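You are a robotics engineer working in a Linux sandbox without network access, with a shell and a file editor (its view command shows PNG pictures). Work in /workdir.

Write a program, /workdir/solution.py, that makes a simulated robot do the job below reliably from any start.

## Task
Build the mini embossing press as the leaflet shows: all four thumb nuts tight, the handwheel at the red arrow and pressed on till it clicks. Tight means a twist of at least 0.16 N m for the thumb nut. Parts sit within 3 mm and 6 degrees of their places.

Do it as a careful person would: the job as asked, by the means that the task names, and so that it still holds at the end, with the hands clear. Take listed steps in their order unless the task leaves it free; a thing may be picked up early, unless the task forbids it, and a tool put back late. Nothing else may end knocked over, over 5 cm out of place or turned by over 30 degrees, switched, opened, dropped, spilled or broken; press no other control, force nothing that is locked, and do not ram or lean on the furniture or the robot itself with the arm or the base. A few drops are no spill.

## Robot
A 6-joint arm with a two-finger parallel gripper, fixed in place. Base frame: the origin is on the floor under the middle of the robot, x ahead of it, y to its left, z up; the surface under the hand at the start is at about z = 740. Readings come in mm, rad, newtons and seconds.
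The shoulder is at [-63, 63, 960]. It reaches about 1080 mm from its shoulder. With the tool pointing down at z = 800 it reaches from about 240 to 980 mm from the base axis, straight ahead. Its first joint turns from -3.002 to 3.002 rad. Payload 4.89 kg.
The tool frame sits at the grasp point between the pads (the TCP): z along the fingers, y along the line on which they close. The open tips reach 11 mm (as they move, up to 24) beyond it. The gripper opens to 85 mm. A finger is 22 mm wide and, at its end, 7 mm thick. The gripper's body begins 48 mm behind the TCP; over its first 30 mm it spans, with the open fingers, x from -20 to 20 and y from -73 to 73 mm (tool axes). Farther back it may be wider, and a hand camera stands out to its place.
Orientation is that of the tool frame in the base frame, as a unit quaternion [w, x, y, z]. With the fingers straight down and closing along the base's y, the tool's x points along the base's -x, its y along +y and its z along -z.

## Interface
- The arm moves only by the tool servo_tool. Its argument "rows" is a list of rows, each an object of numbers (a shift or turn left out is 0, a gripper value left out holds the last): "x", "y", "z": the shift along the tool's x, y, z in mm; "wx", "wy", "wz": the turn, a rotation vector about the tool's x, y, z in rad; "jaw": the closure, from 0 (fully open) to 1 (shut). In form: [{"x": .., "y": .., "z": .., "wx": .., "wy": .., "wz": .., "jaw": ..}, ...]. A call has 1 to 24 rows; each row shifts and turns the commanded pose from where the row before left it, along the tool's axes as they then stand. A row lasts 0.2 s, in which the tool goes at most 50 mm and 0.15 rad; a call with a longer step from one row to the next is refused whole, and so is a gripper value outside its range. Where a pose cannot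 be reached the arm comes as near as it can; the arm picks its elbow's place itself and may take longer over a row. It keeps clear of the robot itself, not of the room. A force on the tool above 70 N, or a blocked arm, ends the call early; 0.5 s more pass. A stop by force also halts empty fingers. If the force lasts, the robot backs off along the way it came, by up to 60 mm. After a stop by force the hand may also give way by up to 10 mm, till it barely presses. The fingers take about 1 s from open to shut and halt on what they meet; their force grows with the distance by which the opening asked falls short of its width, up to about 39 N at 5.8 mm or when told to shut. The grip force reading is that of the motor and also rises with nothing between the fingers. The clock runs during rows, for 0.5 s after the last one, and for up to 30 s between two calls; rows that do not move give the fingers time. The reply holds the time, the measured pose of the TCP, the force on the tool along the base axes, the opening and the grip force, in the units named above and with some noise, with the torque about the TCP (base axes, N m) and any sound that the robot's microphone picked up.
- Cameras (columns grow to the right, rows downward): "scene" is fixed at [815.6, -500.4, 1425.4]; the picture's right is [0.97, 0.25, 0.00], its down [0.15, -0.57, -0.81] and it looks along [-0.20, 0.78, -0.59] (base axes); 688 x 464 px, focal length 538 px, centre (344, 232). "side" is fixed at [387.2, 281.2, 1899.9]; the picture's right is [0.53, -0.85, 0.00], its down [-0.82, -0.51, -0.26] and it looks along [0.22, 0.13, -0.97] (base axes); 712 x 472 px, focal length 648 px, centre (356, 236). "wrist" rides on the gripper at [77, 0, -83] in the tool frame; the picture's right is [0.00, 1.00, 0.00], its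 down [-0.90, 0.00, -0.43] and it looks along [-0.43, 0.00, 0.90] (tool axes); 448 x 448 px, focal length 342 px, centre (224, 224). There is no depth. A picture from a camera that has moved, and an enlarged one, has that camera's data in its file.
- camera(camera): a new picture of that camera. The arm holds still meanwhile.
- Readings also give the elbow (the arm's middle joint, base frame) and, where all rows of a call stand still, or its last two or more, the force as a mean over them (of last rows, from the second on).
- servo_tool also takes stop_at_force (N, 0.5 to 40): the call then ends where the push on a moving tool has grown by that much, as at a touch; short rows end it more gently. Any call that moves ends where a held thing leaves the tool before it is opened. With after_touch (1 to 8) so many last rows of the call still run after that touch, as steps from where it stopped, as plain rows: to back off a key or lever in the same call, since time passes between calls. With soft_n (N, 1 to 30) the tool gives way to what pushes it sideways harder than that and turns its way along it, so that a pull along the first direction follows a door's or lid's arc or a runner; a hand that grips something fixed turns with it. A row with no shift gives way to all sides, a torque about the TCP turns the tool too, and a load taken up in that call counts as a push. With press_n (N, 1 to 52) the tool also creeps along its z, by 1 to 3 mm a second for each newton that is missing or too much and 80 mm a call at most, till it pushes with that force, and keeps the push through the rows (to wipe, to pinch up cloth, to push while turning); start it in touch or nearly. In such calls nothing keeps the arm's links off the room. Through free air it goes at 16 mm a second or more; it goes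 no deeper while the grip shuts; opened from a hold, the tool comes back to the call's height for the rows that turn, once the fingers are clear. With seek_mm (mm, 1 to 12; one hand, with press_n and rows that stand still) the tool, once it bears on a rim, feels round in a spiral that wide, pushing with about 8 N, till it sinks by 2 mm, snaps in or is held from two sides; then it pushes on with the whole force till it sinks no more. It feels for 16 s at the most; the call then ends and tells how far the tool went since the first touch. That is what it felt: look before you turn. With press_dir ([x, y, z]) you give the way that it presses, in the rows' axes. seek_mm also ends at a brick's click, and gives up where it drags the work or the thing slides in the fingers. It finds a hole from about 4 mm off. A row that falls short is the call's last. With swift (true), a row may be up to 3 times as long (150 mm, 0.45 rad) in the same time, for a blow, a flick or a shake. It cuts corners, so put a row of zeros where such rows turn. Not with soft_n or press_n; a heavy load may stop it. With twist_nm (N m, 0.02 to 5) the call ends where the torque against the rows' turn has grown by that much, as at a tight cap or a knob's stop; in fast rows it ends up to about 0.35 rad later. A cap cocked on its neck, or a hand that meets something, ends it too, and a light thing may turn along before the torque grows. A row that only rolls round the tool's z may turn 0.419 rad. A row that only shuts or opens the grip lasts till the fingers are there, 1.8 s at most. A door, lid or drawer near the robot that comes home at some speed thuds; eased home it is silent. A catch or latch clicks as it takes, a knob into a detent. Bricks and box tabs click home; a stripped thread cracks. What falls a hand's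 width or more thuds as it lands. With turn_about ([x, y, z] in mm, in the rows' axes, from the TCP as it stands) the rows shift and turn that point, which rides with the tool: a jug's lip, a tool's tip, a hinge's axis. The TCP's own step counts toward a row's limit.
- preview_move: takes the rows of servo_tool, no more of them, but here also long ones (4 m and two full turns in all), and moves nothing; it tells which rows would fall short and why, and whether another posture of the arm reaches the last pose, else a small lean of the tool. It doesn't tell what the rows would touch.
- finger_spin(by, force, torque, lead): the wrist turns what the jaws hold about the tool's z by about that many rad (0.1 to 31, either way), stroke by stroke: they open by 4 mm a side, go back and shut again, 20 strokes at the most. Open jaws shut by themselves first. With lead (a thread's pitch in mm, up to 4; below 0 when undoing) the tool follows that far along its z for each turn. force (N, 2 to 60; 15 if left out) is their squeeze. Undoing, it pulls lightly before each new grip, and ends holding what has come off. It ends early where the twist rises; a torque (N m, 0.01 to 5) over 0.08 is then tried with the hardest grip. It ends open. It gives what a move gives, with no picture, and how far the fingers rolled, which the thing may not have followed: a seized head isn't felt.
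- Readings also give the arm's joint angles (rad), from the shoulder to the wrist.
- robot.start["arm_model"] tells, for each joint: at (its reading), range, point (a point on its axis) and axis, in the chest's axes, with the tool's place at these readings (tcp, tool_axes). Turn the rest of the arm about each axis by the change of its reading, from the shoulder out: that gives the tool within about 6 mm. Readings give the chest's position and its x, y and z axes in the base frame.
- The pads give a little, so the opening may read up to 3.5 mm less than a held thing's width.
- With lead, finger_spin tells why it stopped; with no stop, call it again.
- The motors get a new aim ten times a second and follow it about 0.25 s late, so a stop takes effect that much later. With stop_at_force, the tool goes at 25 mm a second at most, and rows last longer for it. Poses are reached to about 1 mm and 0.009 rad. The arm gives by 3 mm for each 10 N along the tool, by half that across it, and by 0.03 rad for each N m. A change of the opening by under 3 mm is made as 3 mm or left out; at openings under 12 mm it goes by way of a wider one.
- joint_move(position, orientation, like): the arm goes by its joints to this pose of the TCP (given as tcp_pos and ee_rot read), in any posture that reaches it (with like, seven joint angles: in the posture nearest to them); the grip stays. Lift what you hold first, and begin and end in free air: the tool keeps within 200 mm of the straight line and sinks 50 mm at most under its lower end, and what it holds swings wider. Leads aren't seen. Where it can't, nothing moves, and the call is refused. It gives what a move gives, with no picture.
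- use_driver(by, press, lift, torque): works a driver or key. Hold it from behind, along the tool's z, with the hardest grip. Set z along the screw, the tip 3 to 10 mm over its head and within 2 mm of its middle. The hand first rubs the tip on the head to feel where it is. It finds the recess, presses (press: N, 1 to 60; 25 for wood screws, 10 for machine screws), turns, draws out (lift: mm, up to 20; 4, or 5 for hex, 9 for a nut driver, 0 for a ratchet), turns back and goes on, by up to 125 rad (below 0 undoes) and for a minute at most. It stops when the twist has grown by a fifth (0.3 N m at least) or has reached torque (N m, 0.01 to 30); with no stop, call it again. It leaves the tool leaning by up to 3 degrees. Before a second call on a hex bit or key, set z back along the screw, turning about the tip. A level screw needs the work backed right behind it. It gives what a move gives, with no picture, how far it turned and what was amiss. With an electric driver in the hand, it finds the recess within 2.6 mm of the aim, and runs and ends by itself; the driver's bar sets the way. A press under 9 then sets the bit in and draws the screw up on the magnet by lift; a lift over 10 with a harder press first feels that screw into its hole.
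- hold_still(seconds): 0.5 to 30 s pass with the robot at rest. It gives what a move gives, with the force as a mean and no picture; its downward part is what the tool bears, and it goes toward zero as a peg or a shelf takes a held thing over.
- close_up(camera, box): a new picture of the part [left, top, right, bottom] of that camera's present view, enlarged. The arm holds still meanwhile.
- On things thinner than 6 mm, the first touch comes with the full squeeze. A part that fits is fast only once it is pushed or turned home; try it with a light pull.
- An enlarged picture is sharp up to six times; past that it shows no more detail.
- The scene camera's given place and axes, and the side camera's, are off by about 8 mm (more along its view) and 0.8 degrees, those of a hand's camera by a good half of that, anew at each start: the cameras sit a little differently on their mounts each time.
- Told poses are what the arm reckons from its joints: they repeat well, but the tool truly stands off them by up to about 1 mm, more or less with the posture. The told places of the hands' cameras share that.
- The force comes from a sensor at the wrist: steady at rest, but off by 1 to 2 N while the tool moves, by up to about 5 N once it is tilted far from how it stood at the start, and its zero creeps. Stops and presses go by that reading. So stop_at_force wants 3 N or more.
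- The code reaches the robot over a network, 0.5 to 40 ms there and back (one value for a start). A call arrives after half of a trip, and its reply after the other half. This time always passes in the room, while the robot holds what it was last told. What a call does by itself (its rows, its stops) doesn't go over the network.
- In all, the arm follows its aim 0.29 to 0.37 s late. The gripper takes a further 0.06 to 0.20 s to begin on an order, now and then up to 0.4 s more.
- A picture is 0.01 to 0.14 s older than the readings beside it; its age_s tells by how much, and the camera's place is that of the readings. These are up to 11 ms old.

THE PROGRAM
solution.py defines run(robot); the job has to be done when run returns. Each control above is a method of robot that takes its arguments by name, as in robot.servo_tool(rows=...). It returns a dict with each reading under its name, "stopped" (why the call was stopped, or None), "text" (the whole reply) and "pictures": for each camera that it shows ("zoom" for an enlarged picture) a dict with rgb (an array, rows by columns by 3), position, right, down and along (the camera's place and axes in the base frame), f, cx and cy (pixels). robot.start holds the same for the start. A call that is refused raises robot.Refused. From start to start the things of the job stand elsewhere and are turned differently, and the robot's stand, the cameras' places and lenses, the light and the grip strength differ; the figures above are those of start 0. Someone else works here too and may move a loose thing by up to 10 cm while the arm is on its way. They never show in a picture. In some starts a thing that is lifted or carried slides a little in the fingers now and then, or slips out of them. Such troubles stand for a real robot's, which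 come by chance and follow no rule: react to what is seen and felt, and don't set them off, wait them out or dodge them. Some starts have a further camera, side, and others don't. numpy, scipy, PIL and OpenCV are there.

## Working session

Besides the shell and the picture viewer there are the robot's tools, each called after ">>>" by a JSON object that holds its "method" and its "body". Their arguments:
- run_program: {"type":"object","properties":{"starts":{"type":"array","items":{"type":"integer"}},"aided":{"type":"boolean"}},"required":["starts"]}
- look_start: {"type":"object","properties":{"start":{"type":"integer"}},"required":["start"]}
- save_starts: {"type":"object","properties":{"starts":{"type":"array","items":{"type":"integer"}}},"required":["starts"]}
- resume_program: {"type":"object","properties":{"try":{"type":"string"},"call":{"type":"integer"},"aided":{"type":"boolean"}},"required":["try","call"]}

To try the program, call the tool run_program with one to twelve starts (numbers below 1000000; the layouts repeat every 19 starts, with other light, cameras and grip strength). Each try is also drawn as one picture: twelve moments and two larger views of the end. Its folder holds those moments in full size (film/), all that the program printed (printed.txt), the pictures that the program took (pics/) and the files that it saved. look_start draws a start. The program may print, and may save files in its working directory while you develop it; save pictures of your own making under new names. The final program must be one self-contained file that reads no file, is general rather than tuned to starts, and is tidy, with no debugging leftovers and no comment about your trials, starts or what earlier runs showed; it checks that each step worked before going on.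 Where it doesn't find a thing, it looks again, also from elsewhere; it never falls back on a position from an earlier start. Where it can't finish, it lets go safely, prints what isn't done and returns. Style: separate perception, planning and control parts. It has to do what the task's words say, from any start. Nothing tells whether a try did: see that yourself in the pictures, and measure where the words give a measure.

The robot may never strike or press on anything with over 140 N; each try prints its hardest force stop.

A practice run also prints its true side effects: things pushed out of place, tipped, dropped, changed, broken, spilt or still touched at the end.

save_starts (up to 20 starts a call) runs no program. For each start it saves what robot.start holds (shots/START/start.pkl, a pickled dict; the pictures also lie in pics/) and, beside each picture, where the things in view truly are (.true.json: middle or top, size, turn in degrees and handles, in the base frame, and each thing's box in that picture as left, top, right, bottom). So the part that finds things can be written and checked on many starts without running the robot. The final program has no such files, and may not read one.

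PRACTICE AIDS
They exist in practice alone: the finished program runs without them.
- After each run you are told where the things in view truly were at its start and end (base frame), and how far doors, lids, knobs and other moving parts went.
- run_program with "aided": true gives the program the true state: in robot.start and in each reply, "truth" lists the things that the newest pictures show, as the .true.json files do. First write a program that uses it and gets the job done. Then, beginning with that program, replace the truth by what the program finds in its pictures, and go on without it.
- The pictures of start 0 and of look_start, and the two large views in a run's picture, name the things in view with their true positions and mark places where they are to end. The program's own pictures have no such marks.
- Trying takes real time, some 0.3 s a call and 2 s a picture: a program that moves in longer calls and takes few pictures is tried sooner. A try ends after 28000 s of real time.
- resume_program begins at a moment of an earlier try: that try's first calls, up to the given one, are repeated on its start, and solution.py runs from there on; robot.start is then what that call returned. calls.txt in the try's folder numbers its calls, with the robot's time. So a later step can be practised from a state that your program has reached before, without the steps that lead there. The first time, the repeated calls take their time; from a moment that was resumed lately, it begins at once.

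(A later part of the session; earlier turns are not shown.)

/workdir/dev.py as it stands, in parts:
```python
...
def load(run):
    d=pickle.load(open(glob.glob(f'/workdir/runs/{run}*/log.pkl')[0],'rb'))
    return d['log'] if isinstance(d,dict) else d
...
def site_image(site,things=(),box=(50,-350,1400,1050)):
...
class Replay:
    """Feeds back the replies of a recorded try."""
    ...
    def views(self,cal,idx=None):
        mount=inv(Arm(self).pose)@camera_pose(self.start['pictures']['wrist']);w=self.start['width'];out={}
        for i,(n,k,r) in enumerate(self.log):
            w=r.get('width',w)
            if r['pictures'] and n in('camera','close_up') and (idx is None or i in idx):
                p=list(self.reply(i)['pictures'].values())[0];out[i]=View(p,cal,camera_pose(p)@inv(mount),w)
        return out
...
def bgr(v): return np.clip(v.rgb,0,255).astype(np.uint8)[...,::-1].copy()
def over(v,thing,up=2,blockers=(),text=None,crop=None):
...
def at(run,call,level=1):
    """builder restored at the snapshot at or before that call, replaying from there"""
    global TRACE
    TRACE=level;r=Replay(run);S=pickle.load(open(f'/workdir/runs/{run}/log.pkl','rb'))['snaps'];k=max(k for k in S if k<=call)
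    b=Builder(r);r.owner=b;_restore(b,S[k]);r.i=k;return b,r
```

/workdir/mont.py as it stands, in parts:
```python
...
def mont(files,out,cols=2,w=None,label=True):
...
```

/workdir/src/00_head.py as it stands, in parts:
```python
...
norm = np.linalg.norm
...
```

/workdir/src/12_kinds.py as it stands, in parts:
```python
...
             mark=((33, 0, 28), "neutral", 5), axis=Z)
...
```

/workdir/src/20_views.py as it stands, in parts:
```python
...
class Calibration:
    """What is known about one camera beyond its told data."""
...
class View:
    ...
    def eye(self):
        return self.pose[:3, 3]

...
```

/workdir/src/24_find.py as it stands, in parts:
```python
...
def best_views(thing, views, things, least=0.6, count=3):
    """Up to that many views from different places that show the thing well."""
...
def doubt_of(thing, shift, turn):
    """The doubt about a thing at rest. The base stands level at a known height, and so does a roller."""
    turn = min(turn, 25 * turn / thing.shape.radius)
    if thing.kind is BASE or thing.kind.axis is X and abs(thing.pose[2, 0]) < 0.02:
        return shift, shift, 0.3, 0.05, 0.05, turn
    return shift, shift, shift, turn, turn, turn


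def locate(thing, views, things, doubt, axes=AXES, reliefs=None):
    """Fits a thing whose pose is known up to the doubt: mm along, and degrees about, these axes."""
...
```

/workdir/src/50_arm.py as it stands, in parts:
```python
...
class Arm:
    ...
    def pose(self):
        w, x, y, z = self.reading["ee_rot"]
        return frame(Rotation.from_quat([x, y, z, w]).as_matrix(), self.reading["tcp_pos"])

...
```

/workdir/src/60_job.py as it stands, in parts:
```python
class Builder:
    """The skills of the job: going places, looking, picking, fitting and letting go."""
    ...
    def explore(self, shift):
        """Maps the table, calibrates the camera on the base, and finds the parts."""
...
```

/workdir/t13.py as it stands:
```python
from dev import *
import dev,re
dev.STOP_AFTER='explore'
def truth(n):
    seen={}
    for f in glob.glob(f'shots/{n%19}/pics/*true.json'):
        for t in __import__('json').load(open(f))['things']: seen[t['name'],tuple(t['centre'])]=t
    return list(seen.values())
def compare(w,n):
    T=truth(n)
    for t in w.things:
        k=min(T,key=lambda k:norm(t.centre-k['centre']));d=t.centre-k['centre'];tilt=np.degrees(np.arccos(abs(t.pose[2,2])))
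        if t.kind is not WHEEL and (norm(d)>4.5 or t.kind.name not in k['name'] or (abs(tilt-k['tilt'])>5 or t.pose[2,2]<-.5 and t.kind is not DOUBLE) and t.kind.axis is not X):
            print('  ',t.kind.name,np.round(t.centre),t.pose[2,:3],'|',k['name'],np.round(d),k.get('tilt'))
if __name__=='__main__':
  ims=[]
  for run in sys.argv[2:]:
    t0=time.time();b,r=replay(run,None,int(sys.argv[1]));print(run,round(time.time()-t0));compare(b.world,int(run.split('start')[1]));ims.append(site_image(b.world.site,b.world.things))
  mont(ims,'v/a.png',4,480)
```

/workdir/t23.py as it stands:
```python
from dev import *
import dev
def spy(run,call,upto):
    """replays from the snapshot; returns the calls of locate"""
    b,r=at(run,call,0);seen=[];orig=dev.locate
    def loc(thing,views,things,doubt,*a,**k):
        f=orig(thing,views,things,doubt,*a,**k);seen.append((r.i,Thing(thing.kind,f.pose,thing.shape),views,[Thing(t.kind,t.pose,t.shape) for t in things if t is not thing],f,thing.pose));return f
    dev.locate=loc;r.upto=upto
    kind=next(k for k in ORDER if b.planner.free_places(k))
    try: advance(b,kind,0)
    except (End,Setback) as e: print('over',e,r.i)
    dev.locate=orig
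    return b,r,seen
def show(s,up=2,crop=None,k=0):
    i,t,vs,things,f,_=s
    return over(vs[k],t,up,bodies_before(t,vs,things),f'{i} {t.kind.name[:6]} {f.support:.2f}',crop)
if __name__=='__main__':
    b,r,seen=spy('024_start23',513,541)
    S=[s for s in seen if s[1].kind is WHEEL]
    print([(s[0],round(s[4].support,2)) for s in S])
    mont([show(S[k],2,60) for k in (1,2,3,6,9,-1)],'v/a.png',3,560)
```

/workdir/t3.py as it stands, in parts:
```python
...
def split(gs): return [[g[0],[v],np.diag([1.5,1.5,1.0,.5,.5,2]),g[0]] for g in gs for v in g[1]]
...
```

View /workdir/v/a.png

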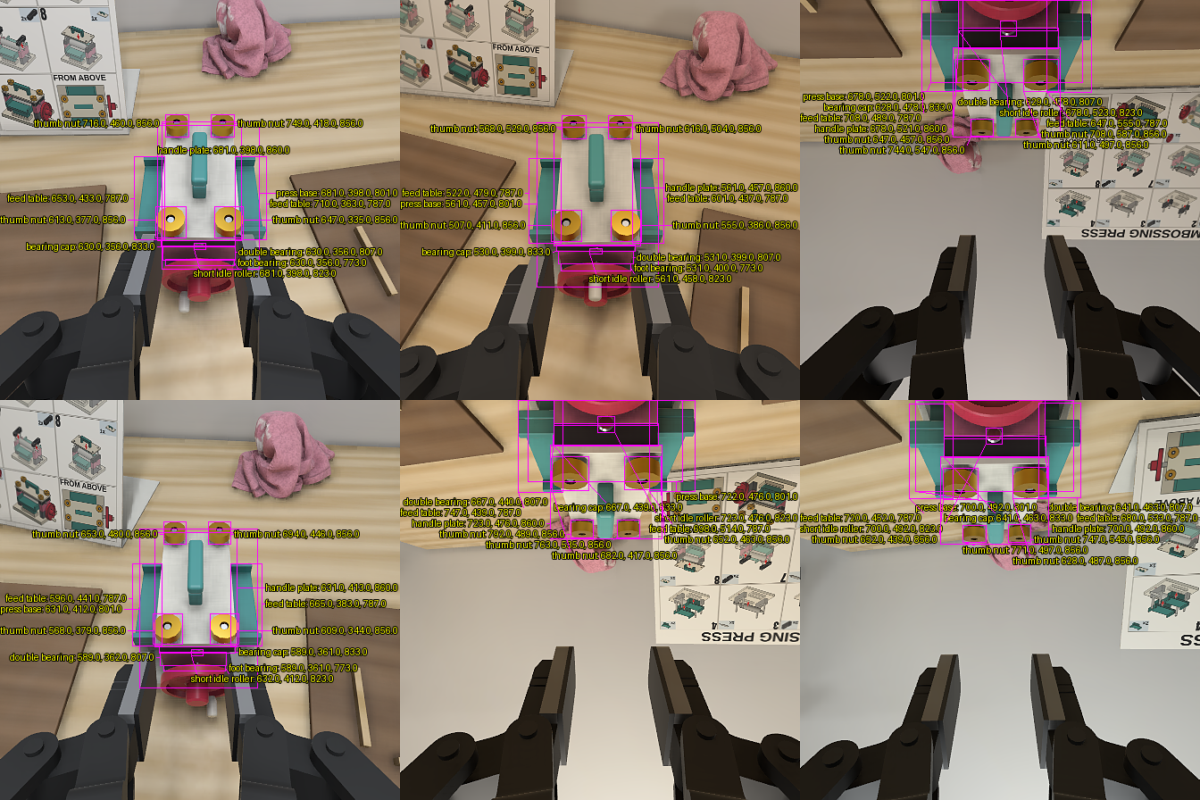

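```bash
cd /workdir; cat > t25.py <<'E'
from t23 import *
from t13 import truth
ims=[]
for run in ('025_start28','025_start37'):
    S=pickle.load(open(f'runs/{run}/log.pkl','rb'))['snaps'];k0=min(S)
    b,r=at(run,k0);n=int(run.split('start')[1]);T=truth(n);vs=list(r.views(b.eyes.calibration,range(k0)).values())
    vs=[v for v in vs if v.focal<400 and v.eye[2]>1150]
    for t in b.world.loose:
        k=min(T,key=lambda k:norm(t.centre-k['centre']))
        if t.kind is not WHEEL and (norm(t.centre-k['centre'])>8 or t.kind.name not in k['name']):
            bv=best_views(t,vs,b.world.things,.5);f=locate(t,bv,b.world.things,doubt_of(t,1,3))
            print(run,t.kind.name,t.centre,t.pose[2,:3],round(f.support,2),len(bv),k['name'],k['centre'])
            ims+=[over(v,t,4,crop=90) for v in bv[:2]]
r=Replay('025_start37');b=Builder(r);r.owner=b;dev.TRACE=2
try: b.explore(0.0)
except (Setback,End) as e: print(e,r.i)
ims.append(site_image(b.world.site))
ims+=[bgr(v) for v in r.views(Calibration(),range(r.i)).values()][2:5]
mont(ims,'v/a.png',4,400)
E
python t25.py
```

```text
025_start28 bearing cap [1195.36  101.22  757.07] [0.77 0.01 0.64] 0.6 1 feed table [1033.0, 320.0, 777.0]
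025_start37 double bearing [1033.99  598.88  756.2 ] [ 0.99  0.15 -0.08] 0.44 2 feed table [1068.0, 331.0, 771.0]
  guess base [717. 498. 800.] [0. 0. 1.] 0.51 1252 59990 5689 3179
  guess base [967. 650. 804.] [-0.  0.  1.] 0.33 50 11713 4664 122
  guess base [753. 220. 800.] [-0.  0.  1.] 0.19 -622 42359 21127 -611
  guess base [1103.  335.  802.] [0. 0. 1.] 0.12 -357 6063 13993 -1199
the base is not in sight 22
```

View /workdir/v/a.png

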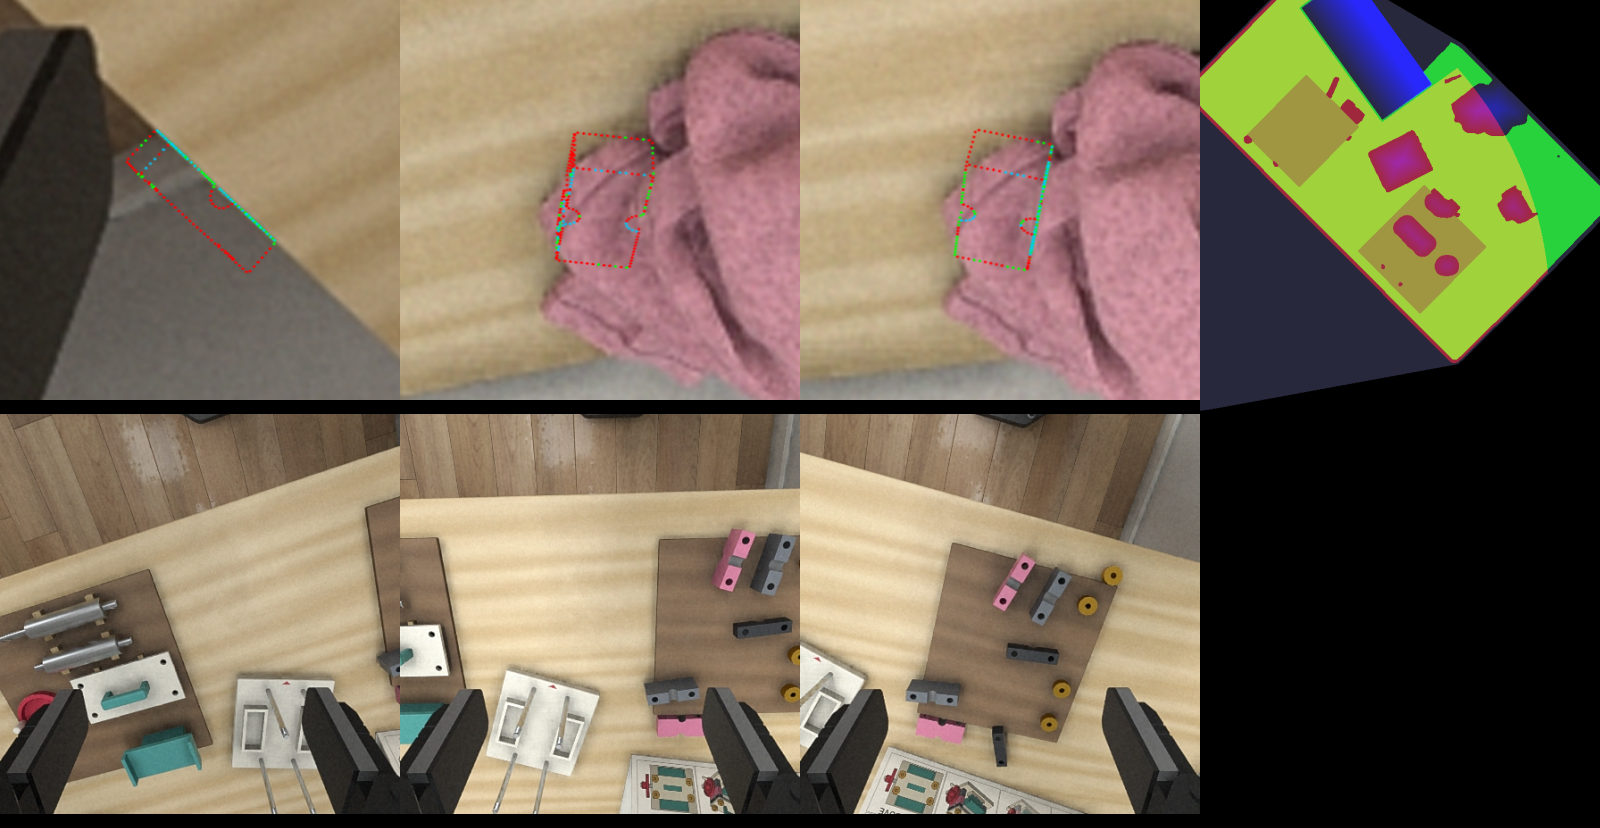

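```bash
cd /workdir && wc -l src/* && cat src/00_head* src/10_shapes* src/12_kinds*
```

```text
    80 src/00_head.py
   274 src/10_shapes.py
   114 src/12_kinds.py
   174 src/20_views.py
   133 src/22_fit.py
   238 src/24_find.py
   132 src/26_world.py
    66 src/40_kin.py
   354 src/42_plan.py
   114 src/50_arm.py
   464 src/60_job.py
  2143 total
"""Builds the mini embossing press as its leaflet shows.

Parts of this file: models, perception, planning, control, and the job itself.
Lengths are in mm, angles in degrees unless named otherwise, poses are 4x4 matrices.
"""
import functools
import itertools
from dataclasses import dataclass, field

import cv2
import numpy as np
from scipy import ndimage
from scipy.spatial.transform import Rotation

X, Y, Z = AXES = np.eye(3)
inv = np.linalg.inv
norm = np.linalg.norm


def unit(vectors):
    return vectors / np.maximum(norm(vectors, axis=-1, keepdims=True), 1e-9)


def frame(turn=AXES, place=(0, 0, 0)):
    pose = np.eye(4)
    pose[:3, :3], pose[:3, 3] = turn, place
    return pose


def about(axis, degrees):
    return Rotation.from_rotvec(np.radians(degrees) * np.asarray(axis, float)).as_matrix()


def turn_of(matrix):
    """The rotation vector of a rotation or pose, in degrees."""
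    return np.degrees(Rotation.from_matrix(matrix[:3, :3]).as_rotvec())


def heading_of(vector):
    return np.degrees(np.arctan2(vector[1], vector[0]))


def towards(heading):
    return about(Z, heading)[:, 0]


def apply(pose, points):
    return np.asarray(points, float) @ pose[:3, :3].T + pose[:3, 3]


def shifted(pose, by):
    return frame(pose[:3, :3], pose[:3, 3] + by)


def nudged(pose, step):
    """The pose shifted by step[:3] and turned about its own origin by step[3:], in outer axes."""
    return frame(Rotation.from_rotvec(np.radians(step[3:])).as_matrix() @ pose[:3, :3], pose[:3, 3] + step[:3])


def step_between(start, end):
    """The step that nudges one pose to another."""
    return np.r_[end[:3, 3] - start[:3, 3], turn_of(end[:3, :3] @ start[:3, :3].T)]


def pointing_down(heading, pitch=0.0):
    """Tool axes with the camera behind the heading; a positive pitch raises the camera."""
    return about(Z, heading) @ np.diag([-1.0, 1.0, -1.0]) @ about(Y, pitch)


class Setback(Exception):
    """A step did not work; it may be tried again after a new look, first of all around the place."""

    def __init__(self, text, place=None):
        super().__init__(text)
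        self.place = place


def trace(*words, level=1):
    if globals().get("TRACE", 0) >= level:
        print(*words)
# ======================================================================================
# Models
# ======================================================================================

class Shape:
    """A rigid thing as convex bodies, with samples along the edges that show in a picture.

    An edge sample has a centre, a tangent, a rounding radius and the normals of the two faces
    that meet there. The side of a rod counts as four fully rounded edges.
    """

    def __init__(self, spacing=3.0):
        self.spacing = spacing
        self.bodies, self.corners, self.samples = [], [], []

    def edge(self, centres, tangents, first, second, length, radius=0.0):
        columns = [np.broadcast_to(v, centres.shape) for v in (centres, tangents, first, second)]
        self.samples.append(np.column_stack(columns + [np.full((len(centres), 2), (radius, length / len(centres)))]))

    def line(self, start, end, first, second, radius=0.0):
        start, run = np.array(start, float), np.subtract(end, start)
        count = max(2, int(norm(run) / self.spacing + 0.37))
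        self.edge(start + np.outer((np.arange(count) + 0.5) / count, run), run / norm(run), first, second,
                  norm(run), radius)

    def arc(self, centre, axis, radius, hole=False, span=(0, 360), bevel=0.0):
        """The round edge of a face with this normal; its angles start from the next axis."""
        first = np.roll(np.abs(axis), 1)
        length = radius * np.radians(span[1] - span[0])
        count = max(int((span[1] - span[0]) / 18), int(length / self.spacing + 0.37))
        angles = np.radians(span[0] + (span[1] - span[0]) * (np.arange(count) + 0.5) / count)
        outward = np.outer(np.cos(angles), first) + np.outer(np.sin(angles), np.roll(first, 1))
        points, tangents, side = centre + radius * outward, np.cross(axis, outward), -outward if hole else outward
        if bevel:
            points = points - 0.3 * unit(axis + side)
            self.edge(points - bevel * side, tangents, axis, unit(axis + side), length, 0.3)
            self.edge(points - bevel * axis, tangents, unit(axis + side), side, length, 0.3)
        else:
            self.edge(points, tangents, axis, side, length)

    def polygon(self, corners, normal, hole=False):
        """The straight edges around a face, or around a hole in it."""
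        corners = np.array(corners, float)
        for start, end in zip(corners, np.roll(corners, 1, axis=0)):
            side = np.cross(end - start, normal) / norm(end - start)
            side *= np.sign(side @ (start - corners.mean(0))) * (-1 if hole else 1)
            self.line(start, end, normal, side)

    def body(self, normals, corners, rounding=0.0):
        self.corners.append(np.array(corners, float))
        self.bodies.append(np.column_stack([normals, 0.3 * rounding - (self.corners[-1] @ normals.T).max(0)]))

    def box(self, xs, ys, zs, rounding=0.0, edges=True, solid=True):
        limits = np.sort([xs, ys, zs], axis=1)
        if solid:
            self.body(np.r_[AXES, -AXES], list(itertools.product(*limits)), rounding)
        centre, half = limits.mean(1), np.ptp(limits, axis=1) / 2 - rounding
        for k, a, b in itertools.product(range(3 if edges else 0), (-1, 1), (-1, 1)):
            first, second = a * AXES[k - 1], b * AXES[k - 2]
            middle, along = centre + (first + second) * half, AXES[k] * half
            self.line(middle - along, middle + along, first, second, rounding)

    def prism(self, axis, ends, section):
        """A body without edges along one of the axes, with this convex section in the two next axes."""
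        section = cv2.convexHull(np.array(section, np.float32))[:, 0] @ [np.roll(axis, 1), np.roll(axis, 2)]
        normals = unit(np.cross(section - np.roll(section, 1, axis=0), axis))
        self.body(np.r_[normals, [axis, -axis]], [corner + end * axis for end in ends for corner in section])

    def rod(self, centre, axis, radius, ends, bevels=(0, 0), edges=True, solid=True):
        ring = np.array([about(axis, 30 * k) @ np.roll(axis, 1) for k in range(12)])
        start, end = (centre + axis * end for end in ends)
        if solid:
            self.body(np.r_[ring @ about(axis, 15), [axis, -axis]], np.r_[start + radius * ring, end + radius * ring],
                      1.5 * max(bevels))
        if edges:
            self.arc(start, -axis, radius, bevel=bevels[0])
            self.arc(end, axis, radius, bevel=bevels[1])
            for k in range(0, 12, 3):
                self.line(start + bevels[0] * axis, end - bevels[1] * axis, ring[k], ring[k - 3], radius)

    def finish(self):
        self.samples = np.concatenate(self.samples or [np.zeros((0, 14))])
        self.solid = Solid(self.bodies)
        self.hull = np.concatenate(self.corners)
        self.middle = (self.hull.min(0) + self.hull.max(0)) / 2
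        self.radius = norm(self.hull - self.middle, axis=1).max()
        return self

    def carrying(self, other, pose):
        """This shape with another on it, whose edges count for less as it has some play."""
        shape, added = Shape(), other.samples[::2].copy()
        added[:, :12] = (added[:, :12].reshape(-1, 3) @ pose[:3, :3].T).reshape(-1, 12) + np.r_[pose[:3, 3], np.zeros(9)]
        added[:, 13] *= 0.8
        shape.samples, shape.bodies = [self.samples, added], self.bodies + other.solid.moved(pose)
        shape.corners = self.corners + [apply(pose, corners) for corners in other.corners]
        return shape.finish()

    def skin(self):
        """Points all over the surface; they lie closer together on small bodies."""
        points = list(self.corners)
        for planes, corners in zip(self.bodies, self.corners):
            low, high = corners.min(0), corners.max(0)
            spacing = np.clip(np.sort(high - low)[1] / 5, 4, 12)
            grid = np.array(list(itertools.product(*map(np.linspace, low, high, ((high - low) / spacing + 2).astype(int)))))
            grid = grid[abs((grid @ planes[:, :3].T + planes[:, 3]).max(1)) < 0.6 * spacing]
            for _ in range(3):
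                heights = grid @ planes[:, :3].T + planes[:, 3]
                grid = grid - heights.max(1)[:, None] * planes[heights.argmax(1), :3]
            points.append(grid)
        points = np.concatenate(points)
        return points[self.solid.distance(points) > -1]


class Solid:
    """A union of convex bodies, each a set of planes with outward normals."""

    def __init__(self, bodies):
        self.bodies = list(bodies)
        self.planes = np.concatenate(self.bodies).astype(np.float32)
        self.starts = np.cumsum([0] + [len(planes) for planes in self.bodies[:-1]])

    def moved(self, pose, grown=0.0):
        return [planes @ inv(pose) - [0, 0, 0, grown] for planes in self.bodies]

    def heights(self, points):
        return self.planes[:, :3] @ np.asarray(points, np.float32).T + self.planes[:, 3:]

    def distance(self, points):
        """A lower bound on each point's distance; negative inside."""
        return np.maximum.reduceat(self.heights(points), self.starts).min(0)

    def holds(self, points):
        return self.distance(points) < 0

    def hides(self, points, eye):
        """Whether a body lies between each point and the eye."""
        here, there = self.heights(points), self.heights([eye])
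        with np.errstate(divide="ignore", invalid="ignore"):
            crossing = here / (here - there)
        enter = np.where(here > 0, np.where(there > 0, 2, crossing), 0)
        leave = np.where((there > 0) & (here <= 0), crossing, 1)
        return (np.maximum.reduceat(enter, self.starts) < np.minimum.reduceat(leave, self.starts)).any(0)


POSTS = np.array([(x, y, 0) for x in (-66, 66) for y in (-27, 27)], float)
D = dict(bx=85, by=75, bz=16, br=3.0, sy=45, sox=40.05, soy=18.05, six=35.3, siy=13.3, sz=28, pr=3.93, pz=107, tr=3.0, tz=121.35, px=66, py=27,
         ax0=77.0, ax1=83, aw=7, az=16.05, thr=3.9, thz=119,
         kx=8.87, ky=37.85, kh=4.77, kn=6.6, kp=27, kz=16.95, cz=9, knz=0.0,
         rr=15, rx=55.8, jr=5.95, jx=76, lx=92, sr=4.9, sx=106, ro=1.0,
         fx=35, fy=13, fz=41, tx=54, ty=25.95, tt=48, ex=48, ez=61, to=0.8, ey=25.95,
         lpx=78, lpy=40, lpz=6, lph=4.75, hx=33.5, hy=7.8, hz0=28, hz1=37.3, ho=3, hlx=25, hly=6,
         nr=13.55, nz0=-3.55, nz1=7.5, nc=7.9, nh=4.22, ncz=-7.5,
         wr=40.0, wz=11, wi=34, ww=3.5, whr=12, whz=27, wp=33, wpr=6, wpz=33.5, wo=0.9, who=1.9, wpo=1, wio=0, wp0=13)


def base_shape():
    shape = Shape()
    shape.box((-D["bx"], D["bx"]), (-D["by"], D["by"]), (0, D["bz"]), D["br"])
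    shape.samples = [edge for edge in shape.samples if edge[:, 2].max() > 8]
    for y in (-D["sy"], D["sy"]):
        shape.box((-D["sox"], D["sox"]), (y - D["soy"], y + D["soy"]), (D["bz"], D["sz"]), solid=False)
        for side in (-1, 1):
            shape.box((side * D["six"], side * D["sox"]), (y - D["soy"], y + D["soy"]), (D["bz"], D["sz"]), edges=False)
            shape.box((-D["six"], D["six"]), (y + side * D["siy"], y + side * D["soy"]), (D["bz"], D["sz"]), edges=False)
        shape.polygon([(a * D["six"], y + b * D["siy"], D["sz"]) for a, b in ((1, 1), (-1, 1), (-1, -1), (1, -1))], Z, True)
    for post in POSTS / [66, 27, 1] * [D["px"], D["py"], 0]:
        shape.rod(post, Z, D["pr"], (D["bz"], D["thz"]))
        shape.rod(post, Z, D["tr"], (D["thz"], D["tz"]))
    shape.polygon([(D["ax0"], -D["aw"], D["az"]), (D["ax0"], D["aw"], D["az"]), (D["ax1"], 0, D["az"])], Z, True)
    return shape.finish()


def block_shape(half, notches):
    """A bearing block of this half height, notched on top (1) or beneath (-1)."""
    shape = Shape(2.5)
    kx, ky, kn = D["kx"], D["ky"], D["kn"]
    shape.box((-kx, kx), (-ky, ky), (-half, half), edges=False)
    for a, b in itertools.product((-1, 1), repeat=2):
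        shape.line((a * kx, b * ky, -half), (a * kx, b * ky, half), a * X, b * Y)
        shape.line((-kx, a * ky, b * half), (kx, a * ky, b * half), a * Y, b * Z)
        shape.arc((0, a * D["kp"], b * half), b * Z, D["kh"], hole=True)
        for end in (-1, 1):
            shape.line((a * kx, end * kn * (b in notches), b * half), (a * kx, end * ky, b * half), a * X, b * Z)
        if b in notches:
            shape.line((-kx, a * kn, b * half), (kx, a * kn, b * half), -a * Y, b * Z)
            shape.arc((a * kx, 0, b * (half + D["knz"])), a * X, kn, hole=True, span=(90 + 90 * b, 270 + 90 * b))
    return shape.finish()


def roller_shape(long):
    shape = Shape()
    shape.rod(0, X, D["rr"], (-D["rx"], D["rx"]), (D["ro"], D["ro"]))
    shape.rod(0, X, D["jr"], (-D["jx"], -D["rx"]), (1, 0))
    shape.rod(0, X, D["jr"], (D["rx"], D["lx"] if long else D["jx"]), (0, 0 if long else 1))
    if long:
        shape.rod(0, X, D["sr"], (D["lx"], D["sx"]), (0, 1))
    return shape.finish()


def feed_shape():
    shape = Shape()
    shape.box((-D["fx"], D["fx"]), (-D["fy"], D["fy"]), (0, D["fz"]), D["to"])
    shape.box((-D["ex"] - 2, D["ex"] + 2), (-D["ty"], D["ty"]), (D["fz"], D["tt"]), D["to"])
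    for side in (-1, 1):
        shape.box((side * D["ex"], side * D["tx"]), (-D["ey"], D["ey"]), (D["fz"], D["ez"]), D["to"])
    return shape.finish()


def plate_shape():
    shape = Shape()
    shape.box((-D["lpx"], D["lpx"]), (-D["lpy"], D["lpy"]), (0, D["lpz"]))
    shape.samples = [edge for edge in shape.samples if edge[:, 2].min() > 5]
    for post in POSTS:
        shape.arc(post + D["lpz"] * Z, Z, D["lph"], hole=True)
    shape.box((-D["hx"], D["hx"]), (-D["hy"], D["hy"]), (D["hz0"], D["hz1"]), D["ho"])
    for side in (-1, 1):
        shape.box((side * D["hlx"], side * D["hx"]), (-D["hly"], D["hly"]), (D["lpz"], D["hz0"]), edges=False)
    return shape.finish()


def nut_shape():
    shape = Shape(1.7)
    shape.rod(0, Z, D["nr"], (D["nz0"], D["nz1"]), edges=False)
    for height, normal in ((D["nz0"], -Z), (D["nz1"], Z)):
        shape.polygon([D["nr"] * towards(30 * k) + height * Z for k in range(12)], normal)
    for k in range(12):
        corner = (D["nr"] - 0.1) * towards(30 * k)
        shape.line(corner + D["nz0"] * Z, corner + D["nz1"] * Z, towards(30 * k - 15), towards(30 * k + 15), 0.1)
    shape.rod(0, Z, D["nc"], (D["ncz"], D["nz0"]))
    shape.arc(D["nz1"] * Z, Z, D["nh"], hole=True)
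    shape.arc(D["ncz"] * Z, -Z, D["nh"], hole=True)
    return shape.finish()


def wheel_shape():
    shape = Shape()
    shape.rod(0, Z, D["wr"], (0, D["wz"]), (0, D["wo"]), solid=False)
    shape.rod(0, Z, D["wr"] - 1, (0, D["ww"]), edges=False)
    for heading in range(0, 360, 30):
        shape.prism(Z, (0, D["wz"] - 0.3), [r * towards(heading + k)[:2] for r in (D["wi"] + 1.3, D["wr"] - 0.3) for k in (0, 30)])
    shape.arc(D["wz"] * Z, Z, D["wi"], hole=True, bevel=D["wio"])
    shape.rod(0, Z, D["whr"], (D["ww"], D["whz"]), (0, D["who"]))
    shape.rod(D["wp"] * X, Z, D["wpr"], (D["wz"], D["wpz"]), edges=False)
    for heading in range(0, 360, 90):
        shape.line((D["wp"], 0, 18), (D["wp"], 0, 31), towards(heading), towards(heading + 90), D["wpr"])
    return shape.finish()


FULL_OPENING = 85.2


def tip_reach(width):
    """How far the finger tips stand beyond the TCP at this opening."""
    return np.sqrt(57.15 ** 2 - (width / 2 - 4.9) ** 2) - 32.55


@functools.lru_cache(maxsize=64)
def hand_shape(width, whole=True):
    """The gripper in the tool frame: the whole of it with its camera, or as much as that camera sees."""
    shape, tip, half = Shape(), tip_reach(width), width / 2
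    widest = 61 + 0.28 * half
    for side in ([1, 1], [-1, 1]):
        shape.prism(X, (-11, 11), np.multiply(side, [(half, tip), (half + 7, tip), (half + 8, tip - 38), (half, tip - 38)]))
        shape.prism(X, (-8, 8), np.multiply(side, [(half + 6, tip - 3), (half + 14, tip - 7), (half + 15, tip - 38), (half + 6, tip - 38)]))
        shape.prism(X, (-13.5, 13.5), np.multiply(side, [(half + 1, tip - 36), (half + 17, tip - 36), (half + 32, tip - 54),
                                           (widest, -72), (widest, -98), (30, -98), (half + 1, tip - 54)]))
        shape.prism(X, (-19.5, 19.5), np.multiply(side, [(half + 2, tip - 47), (half + 8, tip - 44), (half + 15, tip - 50), (21, -88), (7, -82)]))
    shape.box((-20, 20), (-42, 42), (-92, -48), edges=False)
    if whole:
        shape.rod(0, Z, 39, (-175, -72), edges=False)
        shape.box((-56, -30), (-18, 18), (-122, -78), edges=False)
        shape.box((30, 101), (-15, 15), (-120, -75), edges=False)
    return shape.finish()
@dataclass
class Grip:
    """A way to take a part, in its own axes. The fingers close along a line through the anchor, reach beyond it
    by the depth, and come from above or leaning about that line."""
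    anchor: tuple
    across: np.ndarray
    width: float
    depth: float
    cost: float = 0.0
    leans: tuple = tuple(range(-180, 180, 15))


@dataclass
class Seat:
    """How a part goes on: its places in the base's axes, the way it comes from, and distances along that way at
    which it first meets its guides, is looked at first and last, and is let go; it is aimed somewhat beyond."""
    places: tuple
    meets: float
    looks: tuple
    let_go: float = 0.0
    beyond: float = 3.0
    way: np.ndarray = field(default_factory=lambda: Z)
    turns: tuple = None
    steepest: float = 32.0


@dataclass(eq=False)
class Kind:
    """A kind of part. It is spotted by its hue, may rest with any of the ups on top, and looks alike after some turns.

    It may lie on a stand of some height; crispness is how well its edges show compared to a matt part's.
    Some of it must show the tint.
    """
    name: str
    shape: Shape
    hue: tuple
    colours: tuple
    grips: list
    seat: Seat = None
    ups: tuple = (Z,)
    alike: tuple = (AXES,)
    mark: tuple = None
    axis: np.ndarray = None
    stand: float = 0.0
    crispness: float = 1.0
    tint: tuple = None


def block_grips(depths):
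    flat = [Grip((0, y, 0), X, 17.75, depth, abs(y) / 8 + k) for y in (0, -14, 14) for k, depth in enumerate(depths)]
    return flat + [Grip((0, 0, 0), Y, 75.7, depth, 1.5 + k / 2) for k, depth in enumerate((4.5, 2, -2))]


HALF_TURN = (AXES, about(Z, 180))
TWELFTHS = tuple(about(Z, heading) for heading in range(0, 360, 30))
NOT_GROUND, GREY = ("neutral", "rosy", "teal", "brass"), ("neutral",)
ROLLS = tuple(about(X, angle) for angle in (0, -12, 12))
ROLLER_GRIPS = [Grip((x, 0, 0), roll @ Y, 30, depth, abs(x) / 8, (0,)) for x in (0, -15, 15) for roll, depth in zip(ROLLS, (7, 5, 5))]
FEED_GRIPS = ([Grip((x, 0, 44.5), Y, 51.9, 3.5, abs(x) / 12) for x in (0, -15, 15, -30, 30, -42, 42)]
              + [Grip((x, y, 55), X, 6, depth, 5, tuple(range(-55, 56, 10)))
                 for x in (-51, 51) for y in (0, -10, 10) for depth in (4, 0, -4)]
              + [Grip((0, 0, 20), X, 70, 4, 4), Grip((0, 0, 15), Y, 26, 5, 3)])

BASE = Kind("base", base_shape(), NOT_GROUND, NOT_GROUND, [Grip((0, 0, 22), Y, 63.4, 3, 0, (-8, 8))],
            mark=((79, 0, 16), "rosy", 180))
FOOT = Kind("foot bearing", block_shape(16.95, (1,)), GREY, GREY, block_grips((-2, -6)),
            Seat(((66, 0, 33), (-66, 0, 33)), 105.4, (148, 113)), (Z, X, -Z, Y), HALF_TURN, tint=("dark",))
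LONG = Kind("long drive roller", roller_shape(True), GREY, GREY, ROLLER_GRIPS, Seat(((0, 0, 49.7),), 12, (100, 30), turns=ROLLS),
            axis=X, crispness=0.6)
FEED = Kind("feed table", feed_shape(), ("teal",), ("teal",), FEED_GRIPS,
            Seat(((0, 45, 16), (0, -45, 16)), 12, (120, 24), 6, 0), (Z, -Z, unit(Y + 0.32 * Z), X), HALF_TURN)
DOUBLE = Kind("double bearing", block_shape(16.95, (1, -1)), ("rosy",), ("rosy",), block_grips((-3, -6)),
              Seat(((66, 0, 67), (-66, 0, 67)), 71.4, (114, 79)), (Z, X, Y), HALF_TURN + (about(X, 180), about(Y, 180)))
IDLE = Kind("short idle roller", roller_shape(False), GREY, GREY, ROLLER_GRIPS,
            Seat(((0, 0, 84),), 12, (67, 30), turns=tuple(turn @ roll for turn in HALF_TURN for roll in ROLLS)),
            alike=HALF_TURN, axis=X, crispness=0.6)
CAP = Kind("bearing cap", block_shape(9, (-1,)), GREY, GREY, block_grips((4, 1)),
           Seat(((66, 0, 93), (-66, 0, 93)), 37.4, (80, 45)), (Z, X, -Z), HALF_TURN, tint=("dark",))
PLATE = Kind("handle plate", plate_shape(), ("cream",), ("neutral", "teal"),
             [Grip((0, 0, 32), Y, 15.6, 12, 0, (-30, -15, 0, 15, 30))], Seat(((0, 0, 102),), 19.4, (63, 28)),
             alike=HALF_TURN, stand=10)
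NUT = Kind("thumb nut", nut_shape(), ("brass",), ("brass",),
           [Grip((0, 0, 2), towards(heading), 26.2, depth, k) for heading in range(15, 180, 30) for k, depth in enumerate((4, 1, -2))],
           Seat(tuple(POSTS + 116 * Z), 12.9, (70, 35), 7, steepest=5), (Z, towards(15), -Z), TWELFTHS, axis=Z)
WHEEL = Kind("handwheel", wheel_shape(), ("rosy",), ("rosy", "neutral"),
             [Grip((0, 0, 19), towards(heading), 23.6, 7, 0, (-30, 30)) for heading in range(0, 180, 30)],
             Seat(((91.5, 0, 49.4),), 15, (75, 40), 0, 3, X, tuple(about(Y, 90) @ turn for turn in TWELFTHS), 61),
             mark=((33, 0, 28), "neutral", 5), axis=Z)
HANDLE_GRIP = Grip((0, 0, 134), Y, 15.6, 12, 0, (0,))

ORDER = (FOOT, LONG, FEED, DOUBLE, IDLE, CAP, PLATE, NUT, WHEEL)
LOOKALIKES = ((PLATE,), (WHEEL,), (FEED,), (IDLE,), (DOUBLE,), (FOOT, CAP), (NUT,))
TABLE_HEIGHT, MAT_THICKNESS = 740.0, 8.0
THREAD_PITCH, NUT_TORQUE = 1.25, 0.25


@dataclass(eq=False)
class Thing:
    kind: Kind
    pose: np.ndarray
    shape: Shape = None

    def __post_init__(self):
        self.shape = self.shape or self.kind.shape

    @property
    def centre(self):
        return apply(self.pose, self.shape.middle)


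def spun_towards(pose, axis, wanted):
    """The pose turned about its own axis till it is as near as can be to the wanted orientation."""
    x, y, z, w = Rotation.from_matrix(pose[:3, :3].T @ wanted[:3, :3]).as_quat()
    return pose @ frame(about(axis, 2 * np.degrees(np.arctan2(axis @ [x, y, z], w))))
```

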